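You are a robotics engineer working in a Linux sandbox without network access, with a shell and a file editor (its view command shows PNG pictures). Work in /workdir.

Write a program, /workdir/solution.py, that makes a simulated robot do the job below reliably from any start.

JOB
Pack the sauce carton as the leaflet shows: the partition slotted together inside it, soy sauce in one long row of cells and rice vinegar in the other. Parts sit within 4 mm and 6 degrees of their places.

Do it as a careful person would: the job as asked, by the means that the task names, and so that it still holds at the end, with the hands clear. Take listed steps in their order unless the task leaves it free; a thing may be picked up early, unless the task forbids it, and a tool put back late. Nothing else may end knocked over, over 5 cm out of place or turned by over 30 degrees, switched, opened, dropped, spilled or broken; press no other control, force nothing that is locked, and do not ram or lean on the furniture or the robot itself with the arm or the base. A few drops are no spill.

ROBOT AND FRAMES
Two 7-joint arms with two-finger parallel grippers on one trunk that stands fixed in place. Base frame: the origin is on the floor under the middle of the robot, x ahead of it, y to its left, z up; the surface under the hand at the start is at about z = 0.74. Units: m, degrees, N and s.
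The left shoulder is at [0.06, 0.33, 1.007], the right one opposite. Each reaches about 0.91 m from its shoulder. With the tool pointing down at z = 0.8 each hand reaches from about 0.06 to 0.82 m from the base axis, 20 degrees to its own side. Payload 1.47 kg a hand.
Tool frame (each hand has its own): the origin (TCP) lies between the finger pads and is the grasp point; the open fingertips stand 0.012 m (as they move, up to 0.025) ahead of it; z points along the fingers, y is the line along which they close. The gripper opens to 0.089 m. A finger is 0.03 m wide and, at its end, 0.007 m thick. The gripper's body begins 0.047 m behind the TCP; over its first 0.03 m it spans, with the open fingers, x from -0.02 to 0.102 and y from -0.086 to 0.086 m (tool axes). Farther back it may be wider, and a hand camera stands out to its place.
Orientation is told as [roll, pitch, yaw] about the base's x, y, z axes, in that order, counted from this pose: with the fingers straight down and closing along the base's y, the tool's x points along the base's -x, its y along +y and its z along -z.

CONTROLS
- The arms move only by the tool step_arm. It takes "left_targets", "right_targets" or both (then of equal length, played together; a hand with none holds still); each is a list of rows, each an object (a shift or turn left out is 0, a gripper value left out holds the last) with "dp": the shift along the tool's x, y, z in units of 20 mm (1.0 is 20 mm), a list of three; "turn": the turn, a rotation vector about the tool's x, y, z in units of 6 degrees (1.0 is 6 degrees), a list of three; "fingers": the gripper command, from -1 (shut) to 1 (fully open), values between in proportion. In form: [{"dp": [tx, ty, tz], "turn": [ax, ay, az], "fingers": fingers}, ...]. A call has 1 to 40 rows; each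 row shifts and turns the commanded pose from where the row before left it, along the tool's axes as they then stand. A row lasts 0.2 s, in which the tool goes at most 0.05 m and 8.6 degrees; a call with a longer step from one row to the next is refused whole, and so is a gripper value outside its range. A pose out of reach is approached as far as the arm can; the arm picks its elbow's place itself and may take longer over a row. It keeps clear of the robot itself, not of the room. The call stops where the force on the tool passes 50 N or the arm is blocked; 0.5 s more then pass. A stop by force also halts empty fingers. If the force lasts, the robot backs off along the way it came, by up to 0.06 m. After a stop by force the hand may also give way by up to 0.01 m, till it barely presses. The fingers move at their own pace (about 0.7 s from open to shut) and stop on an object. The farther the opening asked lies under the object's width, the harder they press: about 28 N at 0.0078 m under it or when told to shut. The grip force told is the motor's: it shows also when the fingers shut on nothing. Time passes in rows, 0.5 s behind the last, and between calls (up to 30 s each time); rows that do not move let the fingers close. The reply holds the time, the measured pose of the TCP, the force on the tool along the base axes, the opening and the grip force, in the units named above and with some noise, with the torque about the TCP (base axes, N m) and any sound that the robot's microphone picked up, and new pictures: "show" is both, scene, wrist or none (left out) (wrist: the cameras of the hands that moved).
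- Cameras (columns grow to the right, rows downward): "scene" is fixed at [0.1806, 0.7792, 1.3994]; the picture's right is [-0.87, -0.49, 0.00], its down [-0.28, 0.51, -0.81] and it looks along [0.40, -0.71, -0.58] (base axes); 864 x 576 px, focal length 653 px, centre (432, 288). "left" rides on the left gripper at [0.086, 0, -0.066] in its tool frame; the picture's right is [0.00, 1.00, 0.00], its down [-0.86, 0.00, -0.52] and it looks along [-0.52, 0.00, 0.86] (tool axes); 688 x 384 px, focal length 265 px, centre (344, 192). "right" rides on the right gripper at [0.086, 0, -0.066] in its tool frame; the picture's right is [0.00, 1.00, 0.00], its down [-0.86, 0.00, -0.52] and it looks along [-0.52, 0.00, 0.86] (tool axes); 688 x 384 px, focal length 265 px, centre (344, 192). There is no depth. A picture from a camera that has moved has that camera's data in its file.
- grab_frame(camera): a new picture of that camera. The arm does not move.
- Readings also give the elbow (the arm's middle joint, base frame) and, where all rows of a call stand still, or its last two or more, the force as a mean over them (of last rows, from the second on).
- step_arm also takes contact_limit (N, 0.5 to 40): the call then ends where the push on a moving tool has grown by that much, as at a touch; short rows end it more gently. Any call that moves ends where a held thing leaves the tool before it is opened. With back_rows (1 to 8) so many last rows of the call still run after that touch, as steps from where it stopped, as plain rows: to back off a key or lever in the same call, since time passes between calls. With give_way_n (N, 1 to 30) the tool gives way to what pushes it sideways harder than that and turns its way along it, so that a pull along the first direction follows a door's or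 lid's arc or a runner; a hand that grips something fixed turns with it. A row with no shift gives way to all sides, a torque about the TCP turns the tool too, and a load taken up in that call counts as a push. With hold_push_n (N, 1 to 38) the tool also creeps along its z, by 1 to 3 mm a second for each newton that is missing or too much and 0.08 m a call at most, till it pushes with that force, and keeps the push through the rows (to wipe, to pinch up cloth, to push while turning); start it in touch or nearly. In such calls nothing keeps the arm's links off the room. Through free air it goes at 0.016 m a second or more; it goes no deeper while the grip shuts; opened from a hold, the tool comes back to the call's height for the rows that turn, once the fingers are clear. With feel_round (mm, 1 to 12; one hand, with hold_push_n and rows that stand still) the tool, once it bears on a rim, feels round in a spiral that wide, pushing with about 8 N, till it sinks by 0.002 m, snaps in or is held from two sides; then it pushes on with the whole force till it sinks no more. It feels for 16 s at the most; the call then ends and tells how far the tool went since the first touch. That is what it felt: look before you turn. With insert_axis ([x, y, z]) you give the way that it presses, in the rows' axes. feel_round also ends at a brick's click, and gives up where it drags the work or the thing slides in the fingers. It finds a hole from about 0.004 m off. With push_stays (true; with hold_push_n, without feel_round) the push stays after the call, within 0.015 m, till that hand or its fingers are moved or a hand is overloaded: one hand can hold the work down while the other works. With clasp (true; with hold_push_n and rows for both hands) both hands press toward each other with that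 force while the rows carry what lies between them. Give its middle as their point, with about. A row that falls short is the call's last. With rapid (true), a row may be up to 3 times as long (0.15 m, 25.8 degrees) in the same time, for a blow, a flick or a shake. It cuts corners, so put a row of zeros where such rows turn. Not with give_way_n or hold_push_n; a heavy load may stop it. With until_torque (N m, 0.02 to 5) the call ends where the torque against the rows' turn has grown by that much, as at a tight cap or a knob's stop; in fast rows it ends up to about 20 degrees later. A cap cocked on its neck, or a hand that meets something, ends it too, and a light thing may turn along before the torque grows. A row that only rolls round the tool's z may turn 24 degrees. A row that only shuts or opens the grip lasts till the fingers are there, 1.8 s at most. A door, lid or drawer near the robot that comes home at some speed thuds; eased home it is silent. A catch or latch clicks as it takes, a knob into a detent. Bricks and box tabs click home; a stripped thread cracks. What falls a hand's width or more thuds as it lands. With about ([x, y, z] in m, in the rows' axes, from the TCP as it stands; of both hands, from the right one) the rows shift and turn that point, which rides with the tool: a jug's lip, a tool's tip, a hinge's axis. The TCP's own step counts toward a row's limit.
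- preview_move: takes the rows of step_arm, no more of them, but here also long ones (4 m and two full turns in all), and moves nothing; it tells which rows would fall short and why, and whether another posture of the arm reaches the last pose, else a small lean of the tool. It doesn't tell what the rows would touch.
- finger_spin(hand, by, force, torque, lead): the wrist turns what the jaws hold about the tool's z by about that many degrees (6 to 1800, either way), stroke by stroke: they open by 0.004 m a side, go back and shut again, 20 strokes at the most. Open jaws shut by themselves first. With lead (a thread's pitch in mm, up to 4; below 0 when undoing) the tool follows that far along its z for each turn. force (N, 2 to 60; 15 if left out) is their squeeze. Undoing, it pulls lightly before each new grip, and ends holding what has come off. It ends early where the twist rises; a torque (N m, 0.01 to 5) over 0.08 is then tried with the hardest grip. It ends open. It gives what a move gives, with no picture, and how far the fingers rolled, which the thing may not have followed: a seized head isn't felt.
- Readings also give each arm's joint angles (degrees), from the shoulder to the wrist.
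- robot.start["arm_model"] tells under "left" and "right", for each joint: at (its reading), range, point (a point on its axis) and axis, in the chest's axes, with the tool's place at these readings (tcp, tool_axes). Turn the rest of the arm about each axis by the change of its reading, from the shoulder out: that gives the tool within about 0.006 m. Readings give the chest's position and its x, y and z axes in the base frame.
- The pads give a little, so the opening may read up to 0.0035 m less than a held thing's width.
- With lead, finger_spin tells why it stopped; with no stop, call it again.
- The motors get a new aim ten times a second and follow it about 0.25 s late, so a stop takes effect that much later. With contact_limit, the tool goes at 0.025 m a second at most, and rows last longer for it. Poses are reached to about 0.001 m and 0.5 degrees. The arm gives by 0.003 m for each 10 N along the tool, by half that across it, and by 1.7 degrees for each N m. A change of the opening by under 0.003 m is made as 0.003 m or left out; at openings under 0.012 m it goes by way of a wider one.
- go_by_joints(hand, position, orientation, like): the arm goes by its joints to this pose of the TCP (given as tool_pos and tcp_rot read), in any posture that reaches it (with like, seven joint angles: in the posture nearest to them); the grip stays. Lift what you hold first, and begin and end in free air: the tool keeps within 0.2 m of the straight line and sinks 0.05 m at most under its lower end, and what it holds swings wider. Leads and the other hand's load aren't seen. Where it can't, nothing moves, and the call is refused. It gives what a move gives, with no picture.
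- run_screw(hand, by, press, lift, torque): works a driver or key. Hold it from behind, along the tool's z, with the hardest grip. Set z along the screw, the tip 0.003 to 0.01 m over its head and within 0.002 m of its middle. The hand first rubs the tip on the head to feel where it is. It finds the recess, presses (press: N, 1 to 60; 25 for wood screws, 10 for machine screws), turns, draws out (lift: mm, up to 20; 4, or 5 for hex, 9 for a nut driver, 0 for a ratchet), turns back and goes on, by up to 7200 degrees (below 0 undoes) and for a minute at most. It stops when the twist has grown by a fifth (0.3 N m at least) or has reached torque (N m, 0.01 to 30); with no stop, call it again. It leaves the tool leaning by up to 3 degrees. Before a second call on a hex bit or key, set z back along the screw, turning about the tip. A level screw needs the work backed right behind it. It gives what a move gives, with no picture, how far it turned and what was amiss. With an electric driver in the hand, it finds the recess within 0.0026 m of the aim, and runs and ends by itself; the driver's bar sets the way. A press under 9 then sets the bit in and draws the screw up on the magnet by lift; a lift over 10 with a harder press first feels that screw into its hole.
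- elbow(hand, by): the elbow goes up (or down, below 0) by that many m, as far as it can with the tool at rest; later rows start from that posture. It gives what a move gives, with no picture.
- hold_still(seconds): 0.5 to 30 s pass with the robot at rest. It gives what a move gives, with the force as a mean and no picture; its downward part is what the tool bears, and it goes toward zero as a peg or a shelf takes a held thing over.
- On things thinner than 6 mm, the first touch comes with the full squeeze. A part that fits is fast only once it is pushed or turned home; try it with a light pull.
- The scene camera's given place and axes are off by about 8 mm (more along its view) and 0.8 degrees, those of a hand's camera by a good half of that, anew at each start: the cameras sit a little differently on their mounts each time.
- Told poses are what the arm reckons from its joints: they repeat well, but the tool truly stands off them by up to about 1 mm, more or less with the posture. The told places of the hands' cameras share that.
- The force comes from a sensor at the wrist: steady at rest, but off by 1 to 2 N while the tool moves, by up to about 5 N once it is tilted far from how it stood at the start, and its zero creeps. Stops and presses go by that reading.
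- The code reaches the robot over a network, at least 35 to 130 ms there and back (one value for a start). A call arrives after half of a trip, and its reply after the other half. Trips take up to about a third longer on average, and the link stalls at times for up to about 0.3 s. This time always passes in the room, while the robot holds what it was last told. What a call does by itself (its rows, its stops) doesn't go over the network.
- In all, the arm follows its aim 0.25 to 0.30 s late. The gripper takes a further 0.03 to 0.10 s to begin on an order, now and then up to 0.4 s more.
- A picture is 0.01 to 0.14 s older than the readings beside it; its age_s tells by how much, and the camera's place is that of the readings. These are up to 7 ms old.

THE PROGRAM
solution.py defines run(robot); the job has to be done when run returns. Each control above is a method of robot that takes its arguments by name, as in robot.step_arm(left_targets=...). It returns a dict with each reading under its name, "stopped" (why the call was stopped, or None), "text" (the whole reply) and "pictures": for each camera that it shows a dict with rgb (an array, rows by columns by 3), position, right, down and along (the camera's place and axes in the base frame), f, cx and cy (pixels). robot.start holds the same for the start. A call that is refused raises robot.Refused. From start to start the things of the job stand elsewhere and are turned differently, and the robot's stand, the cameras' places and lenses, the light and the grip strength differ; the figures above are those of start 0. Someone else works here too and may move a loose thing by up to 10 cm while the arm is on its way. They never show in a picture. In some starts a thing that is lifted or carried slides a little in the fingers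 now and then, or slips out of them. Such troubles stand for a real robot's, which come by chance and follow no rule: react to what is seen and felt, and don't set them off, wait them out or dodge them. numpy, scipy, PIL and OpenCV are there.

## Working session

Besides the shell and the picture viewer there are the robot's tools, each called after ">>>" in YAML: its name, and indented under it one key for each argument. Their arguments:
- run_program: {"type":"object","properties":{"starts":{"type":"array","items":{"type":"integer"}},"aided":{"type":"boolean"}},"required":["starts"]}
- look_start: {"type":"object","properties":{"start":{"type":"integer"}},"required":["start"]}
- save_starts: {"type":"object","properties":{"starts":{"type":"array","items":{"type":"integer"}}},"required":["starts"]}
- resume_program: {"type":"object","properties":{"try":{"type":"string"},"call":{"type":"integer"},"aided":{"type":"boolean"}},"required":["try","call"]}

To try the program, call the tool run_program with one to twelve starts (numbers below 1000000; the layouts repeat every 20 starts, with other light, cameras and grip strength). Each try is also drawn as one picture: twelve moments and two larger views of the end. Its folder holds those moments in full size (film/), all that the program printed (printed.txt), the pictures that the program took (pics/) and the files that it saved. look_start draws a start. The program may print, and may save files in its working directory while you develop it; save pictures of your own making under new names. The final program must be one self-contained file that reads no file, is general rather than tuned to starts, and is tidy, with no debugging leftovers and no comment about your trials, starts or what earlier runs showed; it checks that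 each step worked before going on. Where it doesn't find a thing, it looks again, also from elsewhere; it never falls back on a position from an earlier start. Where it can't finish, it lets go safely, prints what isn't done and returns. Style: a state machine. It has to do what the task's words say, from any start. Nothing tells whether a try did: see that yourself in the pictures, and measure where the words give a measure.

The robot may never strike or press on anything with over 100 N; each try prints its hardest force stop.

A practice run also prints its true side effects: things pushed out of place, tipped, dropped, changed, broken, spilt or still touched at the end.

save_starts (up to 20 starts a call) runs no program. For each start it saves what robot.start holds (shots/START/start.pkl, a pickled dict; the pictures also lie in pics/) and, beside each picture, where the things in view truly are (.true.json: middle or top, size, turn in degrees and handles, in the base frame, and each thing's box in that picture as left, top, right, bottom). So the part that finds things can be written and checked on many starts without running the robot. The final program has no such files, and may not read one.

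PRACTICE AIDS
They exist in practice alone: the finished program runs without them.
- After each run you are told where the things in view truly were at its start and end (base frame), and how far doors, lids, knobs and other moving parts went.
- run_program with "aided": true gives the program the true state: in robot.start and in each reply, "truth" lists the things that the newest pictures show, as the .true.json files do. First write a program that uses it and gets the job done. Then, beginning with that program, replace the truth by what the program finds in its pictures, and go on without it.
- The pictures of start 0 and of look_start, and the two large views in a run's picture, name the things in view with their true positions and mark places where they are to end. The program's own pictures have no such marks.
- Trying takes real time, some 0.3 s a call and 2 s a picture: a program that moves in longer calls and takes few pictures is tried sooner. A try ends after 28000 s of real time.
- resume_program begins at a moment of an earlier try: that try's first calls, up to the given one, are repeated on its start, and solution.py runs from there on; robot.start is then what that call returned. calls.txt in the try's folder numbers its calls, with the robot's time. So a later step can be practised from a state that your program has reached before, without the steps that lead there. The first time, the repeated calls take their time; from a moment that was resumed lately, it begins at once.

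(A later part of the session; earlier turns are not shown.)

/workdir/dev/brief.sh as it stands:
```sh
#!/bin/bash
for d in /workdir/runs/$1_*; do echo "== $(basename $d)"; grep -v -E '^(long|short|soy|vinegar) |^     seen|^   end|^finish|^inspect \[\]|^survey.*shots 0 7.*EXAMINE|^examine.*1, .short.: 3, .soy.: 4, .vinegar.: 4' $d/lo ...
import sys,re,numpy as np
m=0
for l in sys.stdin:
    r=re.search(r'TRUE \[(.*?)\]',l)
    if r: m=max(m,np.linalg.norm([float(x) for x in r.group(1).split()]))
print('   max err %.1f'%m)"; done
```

```bash
cd /workdir && dev/brief.sh 031 150 | grep -v -E '^survey|^recover -> SURVEY|heard: thud|^choose -> SEEK|dropped on purpose|^peak'
```

```text
== 031_start124
    carry slide 3.5 tilt 0.2 score 0.96 INSERT shot 27
   DROP short row 4 [0.494 0.291 0.971] call 104
examine t 262.4 cpu 4.0 shots 40 44 carton (array([0.579, 0.071]), -90) {'long': 0, 'short': 1, 'soy': 4, 'vinegar': 4} packed 2 lying 0 leaflet True 
   FALLEN short partition strip [0.414, 0.375, 0.759] yaw -92.0 tilt 108 call 139
      fit 0.89 lean 108 [0.415 0.375 0.759] ('err', array([ 0.7,  0.4, -0.1]), 108) shot 54
  seek -> CHOOSE cpu 9.1 shots 45 54 call 164 [0.0888, 0.0888]
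  rescue short left pinch wind 179 p 3 r 0 cpu 0.4 call 164
      fit 0.64 lean 108 [0.415 0.376 0.759] ('err', array([1.3, 0.6, 0.2]), 108) shot 55
  gather -> HAND_OVER cpu 0.1 shots 55 55 call 175 [0.0504, 0.0888]
      fit 0.32 lean 54 [ 0.382 -0.025  1.035] ('err', array([ 1.7,  4.4, -1. ]), 53) shot 56
  hand_over -> CARRY cpu 0.1 shots 56 57 call 187 [0.0548, 0.004]
    blocked 1 shot 59 call 195
    blocked 2 shot 61 call 206
   max err 2.2
== 031_start125
choose -> PULL_CARTON t 86.3 []
pull_carton -> SURVEY t 107.0 []
   DROP short row 6 [0.63  0.03  0.971] call 117
examine t 301.8 cpu 4.0 shots 47 51 carton (array([0.63, 0.03]), -10) {'long': 0, 'short': 2, 'soy': 4, 'vinegar': 4} packed 0 lying 0 leaflet True ->
   FALLEN long partition strip [0.626, 0.002, 0.779] yaw -10.0 tilt 41 call 149
   FALLEN short partition strip [0.615, 0.09, 0.81] yaw -99.0 tilt 7 call 149
      fit 0.46 lean 41 [0.626 0.002 0.779] ('err', array([-0.3, -0.5, -0.2]), 41) shot 61
  seek -> CHOOSE cpu 13.0 shots 52 61 call 169 [0.0884, 0.0888]
      fit 0.39 lean 139 [0.571 0.012 0.779] ('err', array([-55. ,  10.1,   0.1]), 41) shot 71
      fit 0.36 lean 139 [ 0.681 -0.008  0.778] ('err', array([55. , -9.5, -0.8]), 41) shot 76
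      fit 0.33 lean 141 [0.626 0.003 0.778] ('err', array([ 0.2,  1.3, -1.4]), 41) shot 81
  seek -> SURVEY cpu 9.3 shots 62 81 call 210 [0.0884, 0.0888]
examine t 517.1 cpu 5.3 shots 88 92 carton (array([0.63, 0.03]), -10) {'long': 0, 'short': 2, 'soy': 4, 'vinegar': 4} packed 0 lying 0 leaflet True ->
      fit 0.47 lean 41 [0.626 0.002 0.779] ('err', array([-0.2, -0.4, -0.4]), 41) shot 102
  seek -> CHOOSE cpu 16.7 shots 93 102 call 258 [0.0884, 0.0888]
      fit 0.32 lean 142 [ 0.626 -0.002  0.782] ('err', array([-0.3, -3.9,  2.9]), 41) shot 112
      fit 0.40 lean 139 [0.571 0.012 0.778] ('err', array([-54.8,  10.3,  -0.8]), 41) shot 117
      fit 0.22 lean 27 [ 0.624 -0.016  0.809] ('err', array([ -2.5, -18.5,  30.4]), 41) shot 122
  seek -> SURVEY cpu 10.3 shots 103 122 call 299 [0.0884, 0.0888]
  !! survey t=691.2 call 310 shot 125: Setback('the left arm did not get to its pose') [0.296 0.498 1.098]
  !! recover t=695.1 call 313 shot 125: Setback('the left arm did not get to its pose') [0.296 0.498 1.098]
  !! recover t=699.0 call 316 shot 125: Setback('the left arm did not get to its pose') [0.296 0.498 1.098]
  !! recover t=702.8 call 319 shot 125: Setback('the left arm did not get to its pose') [0.296 0.498 1.098]
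  !! recover t=706.7 call 322 shot 125: Setback('the left arm did not get to its pose') [0.296 0.498 1.098]
  !! recover t=710.6 call 325 shot 125: Setback('the left arm did not get to its pose') [0.296 0.498 1.098]
  !! recover t=714.4 call 328 shot 125: Setback('the left arm did not get to its pose') [0.296 0.498 1.098]
  !! recover t=718.3 call 331 shot 125: Setback('the left arm did not get to its pose') [0.296 0.498 1.098]
  !! recover t=722.2 call 334 shot 125: Setback('the left arm did not get to its pose') [0.296 0.498 1.098]
  !! recover t=726.0 call 337 shot 125: Setback('the left arm did not get to its pose') [0.296 0.498 1.098]
  !! recover t=729.9 call 340 shot 125: Setback('the left arm did not get to its pose') [0.296 0.498 1.098]
  !! recover t=733.8 call 343 shot 125: Setback('the left arm did not get to its pose') [0.296 0.498 1.098]
  !! recover t=737.7 call 346 shot 125: Setback('the left arm did not get to its pose') [0.296 0.498 1.098]
  !! recover t=741.5 call 349 shot 125: Setback('the left arm did not get to its pose') [0.296 0.498 1.098]
  !! recover t=745.4 call 352 shot 125: Setback('the left arm did not get to its pose') [0.296 0.498 1.098]
  !! recover t=749.3 call 355 shot 125: Setback('the left arm did not get to its pose') [0.296 0.498 1.098]
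  !! recover t=753.1 call 358 shot 125: Setback('the left arm did not get to its pose') [0.296 0.498 1.098]
  !! recover t=757.0 call 361 shot 125: Setback('the left arm did not get to its pose') [0.296 0.498 1.098]
  !! recover t=760.9 call 364 shot 125: Setback('the left arm did not get to its pose') [0.296 0.498 1.098]
  !! recover t=764.8 call 367 shot 125: Setback('the left arm did not get to its pose') [0.296 0.498 1.098]
  !! recover t=768.6 call 370 shot 125: Setback('the left arm did not get to its pose') [0.296 0.498 1.098]
  !! recover t=772.5 call 373 shot 125: Setback('the left arm did not get to its pose') [0.296 0.498 1.098]
  !! recover t=776.4 call 376 shot 125: Setback('the left arm did not get to its pose') [0.296 0.498 1.098]
  !! recover t=780.2 call 379 shot 125: Setback('the left arm did not get to its pose') [0.296 0.498 1.098]
  !! recover t=784.1 call 382 shot 125: Setback('the left arm did not get to its pose') [0.296 0.498 1.098]
  !! recover t=788.0 call 385 shot 125: Setback('the left arm did not get to its pose') [0.296 0.498 1.098]
  !! recover t=791.9 call 388 shot 125: Setback('the left arm did not get to its pose') [0.296 0.498 1.098]
  !! recover t=795.8 call 391 shot 125: Setback('the left arm did not get to its pose') [0.296 0.498 1.098]
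   max err 1.4
== 031_start126
    carry slide 29.7 tilt 0.2 score 0.89 INSERT shot 19
   DROP short row 4 [0.476 0.151 0.972] call 100
examine t 242.0 cpu 4.2 shots 40 44 carton (array([ 0.473, -0.036]), -1) {'long': 0, 'short': 2, 'soy': 4, 'vinegar': 4} packed 1 lying 0 leaflet True
   FALLEN short partition strip [0.531, 0.262, 0.768] yaw -87.0 tilt 90 call 134
      fit 0.70 lean 90 [0.53  0.262 0.769] ('err', array([-0.6,  0.1,  0.7]), 90) shot 54
  seek -> CHOOSE cpu 8.9 shots 45 54 call 155 [0.0885, 0.0889]
  rescue short left pinch wind 210 p -1 r 0 cpu 0.4 call 155
      fit 0.71 lean 90 [0.53  0.262 0.769] ('err', array([-1.3, -0. ,  0.5]), 90) shot 55
  gather -> HAND_OVER cpu 0.1 shots 55 55 call 166 [0.0507, 0.0889]
      stop: stopped in row 13 (left hand): the held thing left the tool; the commanded pose is now the measured one
  !! hand_over t=311.3 call 167 shot 55: Setback('the left arm did not get to its pose: stopped in row 13 (left hand): the held thing left the tool; t
examine t 377.0 cpu 4.4 shots 64 68 carton (array([ 0.473, -0.037]), -1) {'long': 0, 'short': 2, 'soy': 4, 'vinegar': 4} packed 1 lying 0 leaflet True
      fit 0.98 lean 90 [0.539 0.112 0.743] ('err', array([-0.7, -0.2,  1.1]), 90) shot 78
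  seek -> CHOOSE cpu 9.4 shots 69 78 call 224 [0.0889, 0.0889]
  rescue short left pinch wind 131 p 0 r 0 cpu 0.4 call 224
      fit 0.81 lean 90 [0.539 0.112 0.742] ('err', array([-0.8,  0.2,  0.5]), 90) shot 79
  gather -> HAND_OVER cpu 0.1 shots 79 79 call 235 [0.0507, 0.0889]
      fit 0.59 lean 44 [ 0.435 -0.012  1.026] ('err', array([-0. ,  0.6,  0.7]), 45) shot 80
  hand_over -> CARRY cpu 0.1 shots 80 81 call 250 [0.0542, 0.0039]
  !! pick t=504.6 call 272 shot 84: Setback('the right arm did not get to its pose') [ 0.296 -0.498  1.104]
  !! recover t=508.4 call 275 shot 84: Setback('the right arm did not get to its pose') [ 0.296 -0.497  1.104]
  !! recover t=512.2 call 278 shot 84: Setback('the right arm did not get to its pose') [ 0.296 -0.497  1.104]
  !! recover t=516.0 call 281 shot 84: Setback('the right arm did not get to its pose') [ 0.296 -0.497  1.104]
  !! recover t=519.8 call 284 shot 84: Setback('the right arm did not get to its pose') [ 0.296 -0.497  1.104]
  !! recover t=523.8 call 287 shot 84: Setback('the right arm did not get to its pose') [ 0.296 -0.497  1.104]
  !! recover t=527.6 call 290 shot 84: Setback('the right arm did not get to its pose') [ 0.296 -0.497  1.104]
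  !! recover t=531.4 call 293 shot 84: Setback('the right arm did not get to its pose') [ 0.296 -0.497  1.104]
  !! recover t=535.1 call 296 shot 84: Setback('the right arm did not get to its pose') [ 0.296 -0.497  1.104]
  !! recover t=538.9 call 299 shot 84: Setback('the right arm did not get to its pose') [ 0.296 -0.497  1.104]
  !! recover t=542.7 call 302 shot 84: Setback('the right arm did not get to its pose') [ 0.296 -0.497  1.104]
  !! recover t=546.5 call 305 shot 84: Setback('the right arm did not get to its pose') [ 0.296 -0.497  1.104]
  !! recover t=550.3 call 308 shot 84: Setback('the right arm did not get to its pose') [ 0.296 -0.498  1.104]
  !! recover t=554.1 call 311 shot 84: Setback('the right arm did not get to its pose') [ 0.296 -0.497  1.104]
  !! recover t=557.9 call 314 shot 84: Setback('the right arm did not get to its pose') [ 0.296 -0.498  1.104]
  !! recover t=561.7 call 317 shot 84: Setback('the right arm did not get to its pose') [ 0.296 -0.497  1.104]
  !! recover t=565.5 call 320 shot 84: Setback('the right arm did not get to its pose') [ 0.296 -0.497  1.104]
  !! recover t=569.3 call 323 shot 84: Setback('the right arm did not get to its pose') [ 0.296 -0.497  1.104]
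  !! recover t=573.1 call 326 shot 84: Setback('the right arm did not get to its pose') [ 0.296 -0.497  1.104]
  !! recover t=576.8 call 329 shot 84: Setback('the right arm did not get to its pose') [ 0.296 -0.497  1.104]
  !! recover t=580.6 call 332 shot 84: Setback('the right arm did not get to its pose') [ 0.296 -0.497  1.104]
  !! recover t=584.4 call 335 shot 84: Setback('the right arm did not get to its pose') [ 0.296 -0.497  1.104]
  !! recover t=588.2 call 338 shot 84: Setback('the right arm did not get to its pose') [ 0.296 -0.497  1.104]
  !! recover t=592.0 call 341 shot 84: Setback('the right arm did not get to its pose') [ 0.296 -0.497  1.104]
  !! recover t=595.8 call 344 shot 84: Setback('the right arm did not get to its pose') [ 0.296 -0.497  1.104]
  !! recover t=599.6 call 347 shot 84: Setback('the right arm did not get to its pose') [ 0.296 -0.497  1.104]
  !! recover t=603.4 call 350 shot 84: Setback('the right arm did not get to its pose') [ 0.296 -0.497  1.104]
   max err 1.4
== 031_start127
    stand looks 4
   DROP short row 10 [0.555 0.023 0.972] call 111
examine t 272.1 cpu 4.4 shots 41 45 carton (array([0.536, 0.034]), -65) {'long': 0, 'short': 1, 'soy': 4, 'vinegar': 4} packed 2 lying 0 leaflet True 
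   FALLEN short partition strip [0.604, 0.118, 0.781] yaw -118.0 tilt 108 call 146
      fit 0.79 lean 107 [0.604 0.119 0.782] ('err', array([0.1, 0.5, 1.2]), 108) shot 55
  seek -> CHOOSE cpu 7.5 shots 46 55 call 167 [0.0886, 0.0889]
  rescue short left pinch wind 326 p 10 r -33 cpu 0.4 call 167
      fit 0.51 lean 107 [0.604 0.119 0.782] ('err', array([0.3, 0.9, 0.9]), 108) shot 56
  gather -> HAND_OVER cpu 0.1 shots 56 56 call 178 [0.0508, 0.0889]
      fit 0.26 lean 40 [ 0.338 -0.004  1.029] ('err', array([-2.2, -3.2,  0.1]), 44) shot 57
  hand_over -> CARRY cpu 0.1 shots 57 58 call 191 [0.0539, 0.0038]
    blocked 1 shot 60 call 199
    blocked 2 shot 62 call 207
   max err 1.4
== 031_start129
    stand looks 4
   DROP short row 2 [0.36  0.181 0.971] call 88
examine t 227.4 cpu 4.4 shots 36 40 carton (array([0.398, 0.05 ]), -155) {'long': 0, 'short': 3, 'soy': 4, 'vinegar': 4} packed 1 lying 0 leaflet True
   max err 2.0
== 031_start130
    stand looks 4
   DROP short row 7 [0.403 0.112 0.971] call 86
examine t 235.5 cpu 4.6 shots 36 40 carton (array([0.403, 0.111]), -5) {'long': 0, 'short': 2, 'soy': 4, 'vinegar': 4} packed 1 lying 0 leaflet True -
   FALLEN short partition strip [0.397, 0.22, 0.807] yaw -88.0 tilt 66 call 124
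      fit 0.40 lean 65 [0.397 0.22  0.807] ('err', array([-0.3, -0.1,  0.5]), 66) shot 50
  seek -> CHOOSE cpu 7.8 shots 41 50 call 145 [0.0888, 0.0888]
  rescue short left top wind 282 p -35 r -2 cpu 0.4 call 145
  gather -> CARRY cpu 0.0 shots 51 51 call 153 [0.004, 0.0888]
    carry slide 8.0 tilt 0.0 score 0.96 INSERT shot 58
   max err 1.4
== 031_start131
   DROP long row 5 [0.514 0.072 0.963] call 54
examine t 181.6 cpu 4.2 shots 27 31 carton (array([ 0.476, -0.027]), -3) {'long': 0, 'short': 2, 'soy': 4, 'vinegar': 4} packed 0 lying 0 leaflet True
   FALLEN short partition strip [0.447, 0.232, 0.795] yaw -63.0 tilt 7 call 88
   FALLEN long partition strip [0.513, 0.142, 0.805] yaw -63.0 tilt 31 call 88
      fit 0.42 lean 31 [0.513 0.142 0.806] ('err', array([-0.3, -0.5,  1.4]), 31) shot 41
  seek -> CHOOSE cpu 14.2 shots 32 41 call 108 [0.0884, 0.0888]
  seek -> SURVEY cpu 9.0 shots 42 46 call 118 [0.0884, 0.0888]
examine t 331.1 cpu 5.0 shots 53 57 carton (array([ 0.476, -0.027]), -3) {'long': 0, 'short': 2, 'soy': 4, 'vinegar': 4} packed 0 lying 0 leaflet True
      fit 0.42 lean 31 [0.513 0.142 0.806] ('err', array([ 0.1, -0.4,  1.3]), 31) shot 67
  seek -> CHOOSE cpu 13.7 shots 58 67 call 166 [0.0884, 0.0888]
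      fit 0.31 lean 31 [0.539 0.092 0.806] ('err', array([ 25.7, -50.4,   1. ]), 31) shot 77
  seek -> SURVEY cpu 9.1 shots 68 77 call 188 [0.0884, 0.0888]
  !! survey t=446.7 call 190 shot 77: Setback('the left arm did not get to its pose') [0.351 0.56  1.101]
  !! recover t=450.7 call 193 shot 77: Setback('the left arm did not get to its pose') [0.351 0.56  1.101]
  !! recover t=454.7 call 196 shot 77: Setback('the left arm did not get to its pose') [0.351 0.56  1.101]
  !! recover t=458.7 call 199 shot 77: Setback('the left arm did not get to its pose') [0.351 0.56  1.101]
  !! recover t=462.7 call 202 shot 77: Setback('the left arm did not get to its pose') [0.351 0.56  1.101]
  !! recover t=466.7 call 205 shot 77: Setback('the left arm did not get to its pose') [0.351 0.56  1.101]
  !! recover t=470.7 call 208 shot 77: Setback('the left arm did not get to its pose') [0.351 0.56  1.101]
  !! recover t=474.8 call 211 shot 77: Setback('the left arm did not get to its pose') [0.351 0.56  1.101]
  !! recover t=478.9 call 214 shot 77: Setback('the left arm did not get to its pose') [0.351 0.56  1.101]
  !! recover t=482.9 call 217 shot 77: Setback('the left arm did not get to its pose') [0.351 0.56  1.101]
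  !! recover t=486.9 call 220 shot 77: Setback('the left arm did not get to its pose') [0.351 0.56  1.101]
  !! recover t=490.9 call 223 shot 77: Setback('the left arm did not get to its pose') [0.351 0.56  1.101]
  !! recover t=494.9 call 226 shot 77: Setback('the left arm did not get to its pose') [0.351 0.56  1.101]
  !! recover t=498.9 call 229 shot 77: Setback('the left arm did not get to its pose') [0.351 0.56  1.101]
  !! recover t=502.9 call 232 shot 77: Setback('the left arm did not get to its pose') [0.351 0.56  1.101]
  !! recover t=506.9 call 235 shot 77: Setback('the left arm did not get to its pose') [0.351 0.56  1.101]
  !! recover t=510.9 call 238 shot 77: Setback('the left arm did not get to its pose') [0.351 0.56  1.101]
  !! recover t=514.9 call 241 shot 77: Setback('the left arm did not get to its pose') [0.351 0.56  1.101]
  !! recover t=518.9 call 244 shot 77: Setback('the left arm did not get to its pose') [0.351 0.56  1.101]
  !! recover t=522.9 call 247 shot 77: Setback('the left arm did not get to its pose') [0.351 0.56  1.101]
  !! recover t=526.9 call 250 shot 77: Setback('the left arm did not get to its pose') [0.351 0.56  1.101]
  !! recover t=530.9 call 253 shot 77: Setback('the left arm did not get to its pose') [0.351 0.56  1.101]
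  !! recover t=534.9 call 256 shot 77: Setback('the left arm did not get to its pose') [0.351 0.56  1.101]
  !! recover t=538.9 call 259 shot 77: Setback('the left arm did not get to its pose') [0.351 0.56  1.101]
  !! recover t=542.9 call 262 shot 77: Setback('the left arm did not get to its pose') [0.351 0.56  1.101]
  !! recover t=546.9 call 265 shot 77: Setback('the left arm did not get to its pose') [0.351 0.56  1.101]
  !! recover t=550.9 call 268 shot 77: Setback('the left arm did not get to its pose') [0.351 0.56  1.101]
  !! recover t=554.9 call 271 shot 77: Setback('the left arm did not get to its pose') [0.351 0.56  1.101]
   max err 0.0
== 031_start132
    stand looks 5
   DROP short row 10 [0.598 0.01  0.973] call 144
examine t 311.0 cpu 4.0 shots 47 51 carton (array([ 0.57 , -0.096]), -94) {'long': 0, 'short': 0, 'soy': 4, 'vinegar': 4} packed 3 lying 0 leaflet Tru
   FALLEN short partition strip [0.573, 0.03, 0.799] yaw 140.0 tilt 67 call 180
      fit 0.64 lean 67 [0.574 0.029 0.8  ] ('err', array([ 0.6, -0.9,  1.4]), 67) shot 61
  seek -> CHOOSE cpu 7.7 shots 52 61 call 200 [0.0886, 0.0889]
choose -> SURVEY t 359.2 []
examine t 424.6 cpu 5.2 shots 68 72 carton (array([ 0.57 , -0.096]), -94) {'long': 0, 'short': 0, 'soy': 4, 'vinegar': 4} packed 3 lying 0 leaflet Tru
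      fit 0.61 lean 67 [0.573 0.029 0.8  ] ('err', array([ 0.4, -1. ,  1.1]), 67) shot 82
  seek -> CHOOSE cpu 8.3 shots 73 82 call 249 [0.0886, 0.0889]
choose -> SURVEY t 473.7 []
  !! survey t=481.5 call 251 shot 82: Setback('the left arm did not get to its pose') [0.349 0.56  1.117]
  !! recover t=485.4 call 254 shot 82: Setback('the left arm did not get to its pose') [0.349 0.56  1.117]
  !! recover t=489.3 call 257 shot 82: Setback('the left arm did not get to its pose') [0.349 0.56  1.117]
  !! recover t=493.1 call 260 shot 82: Setback('the left arm did not get to its pose') [0.349 0.56  1.117]
  !! recover t=497.0 call 263 shot 82: Setback('the left arm did not get to its pose') [0.349 0.56  1.117]
  !! recover t=500.9 call 266 shot 82: Setback('the left arm did not get to its pose') [0.349 0.56  1.117]
  !! recover t=504.9 call 269 shot 82: Setback('the left arm did not get to its pose') [0.349 0.56  1.117]
  !! recover t=508.7 call 272 shot 82: Setback('the left arm did not get to its pose') [0.349 0.56  1.117]
  !! recover t=512.6 call 275 shot 82: Setback('the left arm did not get to its pose') [0.349 0.56  1.117]
  !! recover t=516.5 call 278 shot 82: Setback('the left arm did not get to its pose') [0.349 0.56  1.117]
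  !! recover t=520.3 call 281 shot 82: Setback('the left arm did not get to its pose') [0.349 0.56  1.117]
  !! recover t=524.2 call 284 shot 82: Setback('the left arm did not get to its pose') [0.349 0.56  1.117]
  !! recover t=528.0 call 287 shot 82: Setback('the left arm did not get to its pose') [0.349 0.56  1.117]
  !! recover t=531.9 call 290 shot 82: Setback('the left arm did not get to its pose') [0.349 0.56  1.117]
  !! recover t=535.8 call 293 shot 82: Setback('the left arm did not get to its pose') [0.349 0.56  1.117]
  !! recover t=539.6 call 296 shot 82: Setback('the left arm did not get to its pose') [0.349 0.56  1.117]
  !! recover t=543.6 call 299 shot 82: Setback('the left arm did not get to its pose') [0.349 0.56  1.117]
  !! recover t=547.5 call 302 shot 82: Setback('the left arm did not get to its pose') [0.349 0.56  1.117]
  !! recover t=551.3 call 305 shot 82: Setback('the left arm did not get to its pose') [0.349 0.56  1.117]
  !! recover t=555.3 call 308 shot 82: Setback('the left arm did not get to its pose') [0.349 0.56  1.117]
  !! recover t=559.1 call 311 shot 82: Setback('the left arm did not get to its pose') [0.349 0.56  1.117]
  !! recover t=563.0 call 314 shot 82: Setback('the left arm did not get to its pose') [0.349 0.56  1.117]
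  !! recover t=566.9 call 317 shot 82: Setback('the left arm did not get to its pose') [0.349 0.56  1.117]
  !! recover t=570.8 call 320 shot 82: Setback('the left arm did not get to its pose') [0.349 0.56  1.117]
  !! recover t=574.6 call 323 shot 82: Setback('the left arm did not get to its pose') [0.349 0.56  1.117]
  !! recover t=578.5 call 326 shot 82: Setback('the left arm did not get to its pose') [0.349 0.56  1.117]
  !! recover t=582.4 call 329 shot 82: Setback('the left arm did not get to its pose') [0.349 0.56  1.117]
  !! recover t=586.3 call 332 shot 82: Setback('the left arm did not get to its pose') [0.349 0.56  1.117]
   max err 1.0
== 031_start133
   DROP short row 9 [0.45  0.06  0.971] call 104
examine t 266.2 cpu 4.2 shots 40 44 carton (array([ 0.43 , -0.004]), -99) {'long': 0, 'short': 1, 'soy': 4, 'vinegar': 4} packed 2 lying 0 leaflet Tru
   FALLEN short partition strip [0.452, 0.148, 0.78] yaw 166.0 tilt 60 call 139
      fit 0.73 lean 60 [0.452 0.148 0.78 ] ('err', array([-0.4,  0.3,  0.5]), 60) shot 54
  seek -> CHOOSE cpu 9.1 shots 45 54 call 159 [0.0888, 0.0888]
  rescue short left pinch wind 105 p 4 r -11 cpu 0.4 call 159
      fit 0.72 lean 59 [0.452 0.148 0.781] ('err', array([-0. ,  0.2,  0.6]), 60) shot 55
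  gather -> HAND_OVER cpu 0.1 shots 55 55 call 170 [0.0524, 0.0888]
      fit 0.34 lean 37 [ 0.412 -0.004  1.023] ('err', array([ 0.7, -0.8, -1.7]), 37) shot 56
  hand_over -> CARRY cpu 0.1 shots 56 57 call 183 [0.0564, 0.0039]
   max err 1.7
== 031_start134
   DROP short row 5 [0.558 0.296 0.972] call 129
examine t 307.8 cpu 3.9 shots 45 49 carton (array([0.392, 0.047]), -8) {'long': 0, 'short': 0, 'soy': 4, 'vinegar': 4} packed 3 lying 0 leaflet True -
   FALLEN short partition strip [0.641, 0.311, 0.764] yaw -109.0 tilt 112 call 164
      fit 0.71 lean 111 [0.641 0.311 0.765] ('err', array([0. , 0.3, 0.7]), 112) shot 59
  seek -> CHOOSE cpu 8.5 shots 50 59 call 186 [0.0884, 0.0888]
  rescue short left pinch wind 176 p -8 r 1 cpu 0.4 call 186
      fit 0.42 lean 112 [0.639 0.312 0.766] ('err', array([-2.3,  1.3,  1.8]), 112) shot 60
  gather -> HAND_OVER cpu 0.1 shots 60 60 call 197 [0.0504, 0.0888]
      fit 0.46 lean 51 [ 0.436 -0.012  1.03 ] ('err', array([ 0.1,  0.1, -0.8]), 51) shot 61
  hand_over -> CARRY cpu 0.1 shots 61 62 call 209 [0.0548, 0.004]
   max err 1.9
```

```bash
cd /workdir/dev; wc -l src/*.py; cat src/a_head.py src/b_arm.py
```

```text
   161 src/a_head.py
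   157 src/b_arm.py
   177 src/c_world.py
   270 src/d_view.py
   154 src/d_vsearch.py
   155 src/d_wfallen.py
    72 src/e_grip.py
   215 src/e_plan.py
   151 src/e_rescue.py
   661 src/f_packer.py
  2173 total
"""Pack the sauce carton: slot the partition together inside it, then fill one long
row of cells with soy sauce and the other with rice vinegar.

Lengths are in metres and angles in degrees, in the robot's base frame unless a name
says otherwise.
"""
import itertools
from dataclasses import dataclass, field, replace
from enum import Enum, auto
from functools import cached_property

import cv2
import numpy as np
from scipy import ndimage
from scipy.optimize import least_squares
from scipy.spatial.transform import Rotation

# ----------------------------------------------------------------------------------
# The things and the gripper
# ----------------------------------------------------------------------------------
TABLE = 0.74                       # height of the table top
CARD = 0.004                       # thickness of the carton's and the strips' card
CARTON = np.array([0.229, 0.117, 0.066])
STRIP_LENGTH = {"long": 0.219, "short": 0.107}
STRIP_HEIGHT = 0.090
SLOTS = {"long": (-0.05625, 0.0, 0.05625), "short": (0.0,)}     # they open upward in the long strip, downward in a short one
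CELL = np.array([0.05625, 0.0565])  # distance between cells, along and across the carton
HOLDER = np.array([0.250, 0.215, 0.026])
HOLDER_SLOTS = [("long", [0.0, 0.025, 0.010]), ("short", [0.058, -0.035, 0.010]),
                ("short", [-0.058, -0.090, 0.010]), ("short", [-0.058, 0.090, 0.010])]
BOTTLE_HEIGHT = 0.150
BOTTLE_RADIUS = 0.024
CAP_RADIUS = 0.0133
BOTTLE_PROFILE = np.array([[0.000, BOTTLE_RADIUS], [0.072, BOTTLE_RADIUS], [0.090, 0.0210], [0.108, 0.0150],
                           [0.120, 0.0115], [0.128, CAP_RADIUS], [BOTTLE_HEIGHT, CAP_RADIUS]])
LEAFLET = np.array([0.420, 0.152, 0.265])   # width, and the depth and height of its slope
LEAFLET_BASE = np.array([0.420, 0.193, 0.004])
FULL_OPENING = 0.0888
FINGER_WIDTH = 0.030

SAUCES = ("soy", "vinegar")
NAMES = {"long": "long strip", "short": "short strip", "soy": "soy sauce bottle", "vinegar": "rice vinegar bottle"}

ORIGIN = np.zeros(3)
UP = np.array([0.0, 0.0, 1.0])
POINTING_DOWN = np.diag([-1.0, 1.0, -1.0])


class Setback(Exception):
    """A step did not work; the state machine looks again and retries."""


# ----------------------------------------------------------------------------------
# Geometry
# ----------------------------------------------------------------------------------
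def heading(angle):
    """The level unit vector at this angle from the x axis."""
    return np.array([np.cos(np.radians(angle)), np.sin(np.radians(angle)), 0.0])


def bearing(vector):
    return float(np.degrees(np.arctan2(vector[1], vector[0])))


def wrap(angle, period=360.0):
    return (angle + period / 2) % period - period / 2


def unit(vectors):
    return vectors / np.maximum(np.linalg.norm(vectors, axis=-1, keepdims=True), 1e-12)


def at_height(point, z):
    return np.array([point[0], point[1], z])


def gap(a, b):
    """The level distance between two points."""
    return float(np.hypot(a[0] - b[0], a[1] - b[1]))


def turned(yaw=0.0, pitch=0.0, roll=0.0):
    cy, cp, cr = np.cos(np.radians([yaw, pitch, roll]))
    sy, sp, sr = np.sin(np.radians([yaw, pitch, roll]))
    return np.array([[cy * cp, cy * sp * sr - sy * cr, cy * sp * cr + sy * sr],
                     [sy * cp, sy * sp * sr + cy * cr, sy * sp * cr - cy * sr],
                     [-sp, cp * sr, cp * cr]])


@dataclass(frozen=True, eq=False)
class Frame:
    """A rigid placement: origin p, and axes in the columns of R."""
    p: np.ndarray
    R: np.ndarray

    def __matmul__(self, other):
        return Frame(self.p + self.R @ other.p, self.R @ other.R)

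    def inverse(self):
        return Frame(-self.R.T @ self.p, self.R.T)

    def to_world(self, points):
        return np.asarray(points) @ self.R.T + self.p

    def to_local(self, points):
        return (np.asarray(points) - self.p) @ self.R

    @property
    def yaw(self):
        return bearing(self.R[:, 0])

    @property
    def lean(self):
        return float(np.degrees(np.arccos(np.clip(self.R[2, 2], -1, 1))))


def upright(point, yaw=0.0):
    return Frame(np.asarray(point, float), turned(yaw))


EITHER_WAY = (upright(ORIGIN), upright(ORIGIN, 180))


@dataclass(frozen=True, eq=False)
class Pose:
    """A pose of a hand. The yaw is not wrapped, so it also tells how the wrist is
    wound; the pitch tips the fingers toward the side that the camera is on."""
    p: np.ndarray
    yaw: float
    pitch: float = 0.0
    roll: float = 0.0

    @property
    def frame(self):
        return Frame(self.p, turned(self.yaw, self.pitch, self.roll) @ POINTING_DOWN)

    def shifted(self, shift):
        return replace(self, p=self.p + shift)

    def at_height(self, z):
        return replace(self, p=at_height(self.p, z))

    def toward(self, other, share):
        return Pose(*(a + share * (b - a) for a, b in zip(vars(self).values(), vars(other).values())))


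def pose_of(frame, near_yaw):
    roll, pitch, yaw = Rotation.from_matrix(frame.R @ POINTING_DOWN).as_euler("xyz", degrees=True)
    return Pose(frame.p, near_yaw + wrap(yaw - near_yaw), pitch, roll)


def waypoints(poses, step, turn):
    """The poses along a path, at most `step` and `turn` apart, without the first."""
    out = []
    for a, b in zip(poses, poses[1:]):
        angle = np.linalg.norm([b.yaw - a.yaw, b.pitch - a.pitch, b.roll - a.roll])
        count = max(1, int(np.ceil(max(np.linalg.norm(b.p - a.p) / step, angle / turn))))
        out += [a.toward(b, (k + 1) / count) for k in range(count)]
    return out


# ----------------------------------------------------------------------------------
# Arms
# ----------------------------------------------------------------------------------
class Arm:
    """One arm: what it can reach, and moves that check where they ended."""

    MAX_ROWS = 40
    WIND_MARGIN = 20.0

    def __init__(self, robot, side):
        self.robot, self.side = robot, side
        self.sign = 1.0 if side == "left" else -1.0
        model = robot.start["arm_model"][side]
        joints = np.array(model["point"])
        axis = np.array(model["axis"][6])
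        lever = np.array(model["tcp"]) - joints[5]
        self.shoulder = joints[0] + robot.start["chest position"]
        self.span = np.linalg.norm(joints[3] - joints[1]) + np.linalg.norm(joints[4] - joints[3])
        self.tool_length = abs(lever @ axis)
        self.wrist_offset = np.linalg.norm(np.cross(lever, axis))
        self.reading = robot.start
        start = self.tool
        self.aim = pose_of(start, self.yaw_for(start.p, self.read("joint angles")[6] + 180.0))
        self.mount = start.inverse() @ told_camera(robot.start["pictures"][side])
        self.calibrated = False

    def read(self, name):
        return self.reading[f"{self.side}_{name}"]

    @property
    def tool(self):
        roll, pitch, yaw = self.read("tcp_rot")
        return Frame(np.array(self.read("tool_pos")), turned(yaw, pitch, roll) @ POINTING_DOWN)

    @property
    def pose(self):
        return pose_of(self.tool, self.aim.yaw)

    @property
    def opening(self):
        return self.read("width")

    # The wind is the hand's yaw counted from the wrist's end stop, where the camera
    # faces the shoulder; at 180 the camera is on the far side.
    def yaw_for(self, point, wind):
        return bearing(point - self.shoulder) + self.sign * wind

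    def wind(self, pose):
        return self.sign * (pose.yaw - bearing(pose.p - self.shoulder))

    def unwound(self, pose):
        """The same pose with the yaw at which the wrist can take it."""
        return replace(pose, yaw=self.yaw_for(pose.p, self.wind(pose) % 360.0))

    def slack(self, pose):
        """How much farther the arm could stretch in this pose; below 0 it can't take it."""
        if not self.WIND_MARGIN <= self.wind(pose) <= 360.0 - self.WIND_MARGIN:
            return -1.0
        axis = pose.frame.R[:, 2]
        root = pose.p - self.tool_length * axis - self.shoulder
        along = root @ axis
        wrist = np.hypot(along, np.linalg.norm(root - along * axis) - self.wrist_offset)
        if wrist < 0.17 or gap(root, (0, 0)) < 0.16:
            return -1.0
        return self.span - 0.008 - wrist

    def rows(self, poses, step, turn):
        rows, last = [], self.aim.frame
        for pose in waypoints([self.aim, *poses], step, turn):
            change = last.inverse() @ pose.frame
            spin = Rotation.from_matrix(change.R).as_rotvec(degrees=True)
            rows.append(({"dp": list(change.p / 0.02), "turn": list(spin / 6.0)}, pose))
            last = pose.frame
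        return rows

    def send(self, rows, **options):
        self.reading = self.robot.step_arm(**{f"{self.side}_targets": rows}, **options)
        return self.reading["stopped"]

    def go(self, *poses, speed=0.2, opening=None, touch=None):
        """Move through the poses. With `touch` (N), stop at a push that strong and
        return True. Any other stop, or a miss of the last pose, is a setback."""
        rows = self.rows(poses, speed * 0.2, 8.0)
        if opening is not None:
            rows[0][0]["fingers"] = 2 * opening / FULL_OPENING - 1
        options = {"contact_limit": touch} if touch else {}
        for first in range(0, len(rows), self.MAX_ROWS):
            batch = rows[first:first + self.MAX_ROWS]
            stopped = self.send([row for row, _ in batch], **options)
            path = [self.aim] + [pose for _, pose in batch]
            nearest = min(path, key=self.miss)
            if touch and stopped and "as much as was asked" in stopped:
                self.aim = replace(nearest, p=self.tool.p)
                return True
            fell_short = "approached as far" in self.reading["text"]
            if not stopped and self.miss(path[-1]) > 0.004:
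                stopped = self.send([{}, {}])
            self.aim = pose_of(self.tool, nearest.yaw) if stopped or fell_short else path[-1]
            if stopped or self.miss(path[-1]) > 0.006:
                raise Setback(f"the {self.side} arm did not get to its pose" + (f": {stopped}" if stopped else ""))
        return False

    def miss(self, pose):
        """How far the hand is from a pose, with a turn counted at 0.1 m from the tool."""
        tool, wanted = self.tool, pose.frame
        return np.linalg.norm(tool.p - wanted.p) + 0.07 * np.linalg.norm(tool.R - wanted.R)

    def corrected(self, pose):
        """The aim that makes up for the arm's present sag on the way to a near pose."""
        now, aim = self.pose, self.aim
        return Pose(pose.p + aim.p - now.p, pose.yaw + aim.yaw - now.yaw,
                    pose.pitch + aim.pitch - now.pitch, pose.roll + aim.roll - now.roll)

    def settle(self, pose):
        """Go to a near pose, and once more by what the readings say is still missing."""
        self.go(self.corrected(pose), speed=0.1)
        if self.miss(pose) > 0.0004:
            self.go(self.corrected(pose), speed=0.1)

    def set_fingers(self, opening):
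        """Open or shut the fingers, and wait until they are at rest."""
        self.send([{"fingers": 2 * opening / FULL_OPENING - 1}])
        for _ in range(3):
            before = self.opening
            if abs(before - opening) < 0.002 or self.read("grasp_force") > 10:
                break
            self.send([{}])
        if self.reading["stopped"]:
            self.aim = self.pose

    def wait(self, seconds):
        self.reading = self.robot.hold_still(seconds=seconds)

    def look(self):
        self.send([{}], show="wrist")
        return View(self.reading["pictures"][self.side], self.tool, self.opening, self.mount, self.side)

    def rest_pose(self, pitch=0.0):
        """Out of the other arm's way and high over everything."""
        point = np.array([0.30, 0.50 * self.sign, 1.10])
        return Pose(point, self.yaw_for(point, 180), pitch)

    def straighten(self):
        """Go to the rest pose by the joints, into the posture with the elbow on top."""
        pose, joints = self.rest_pose(), self.read("joint angles")
        like = [-self.sign * bearing(pose.p - self.shoulder), joints[1], 0, joints[3], 0, joints[5], 0]
        self.reading = self.robot.go_by_joints(hand=self.side, position=list(pose.p),
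                                               orientation=[0, 0, wrap(pose.yaw)], like=like)
        self.aim = pose if self.miss(pose) < 0.005 else pose_of(self.tool, pose.yaw)

    def raise_elbow(self):
        """Keep the elbow on top: when it swings out, the shoulder joint runs to its stop."""
        wrist = self.tool.to_world(-self.tool_length * UP) - self.shoulder
        if abs((self.read("elbow") - self.shoulder) @ np.cross(UP, unit(at_height(wrist, 0)))) > 0.05:
            self.reading = self.robot.elbow(hand=self.side, by=0.2)
```

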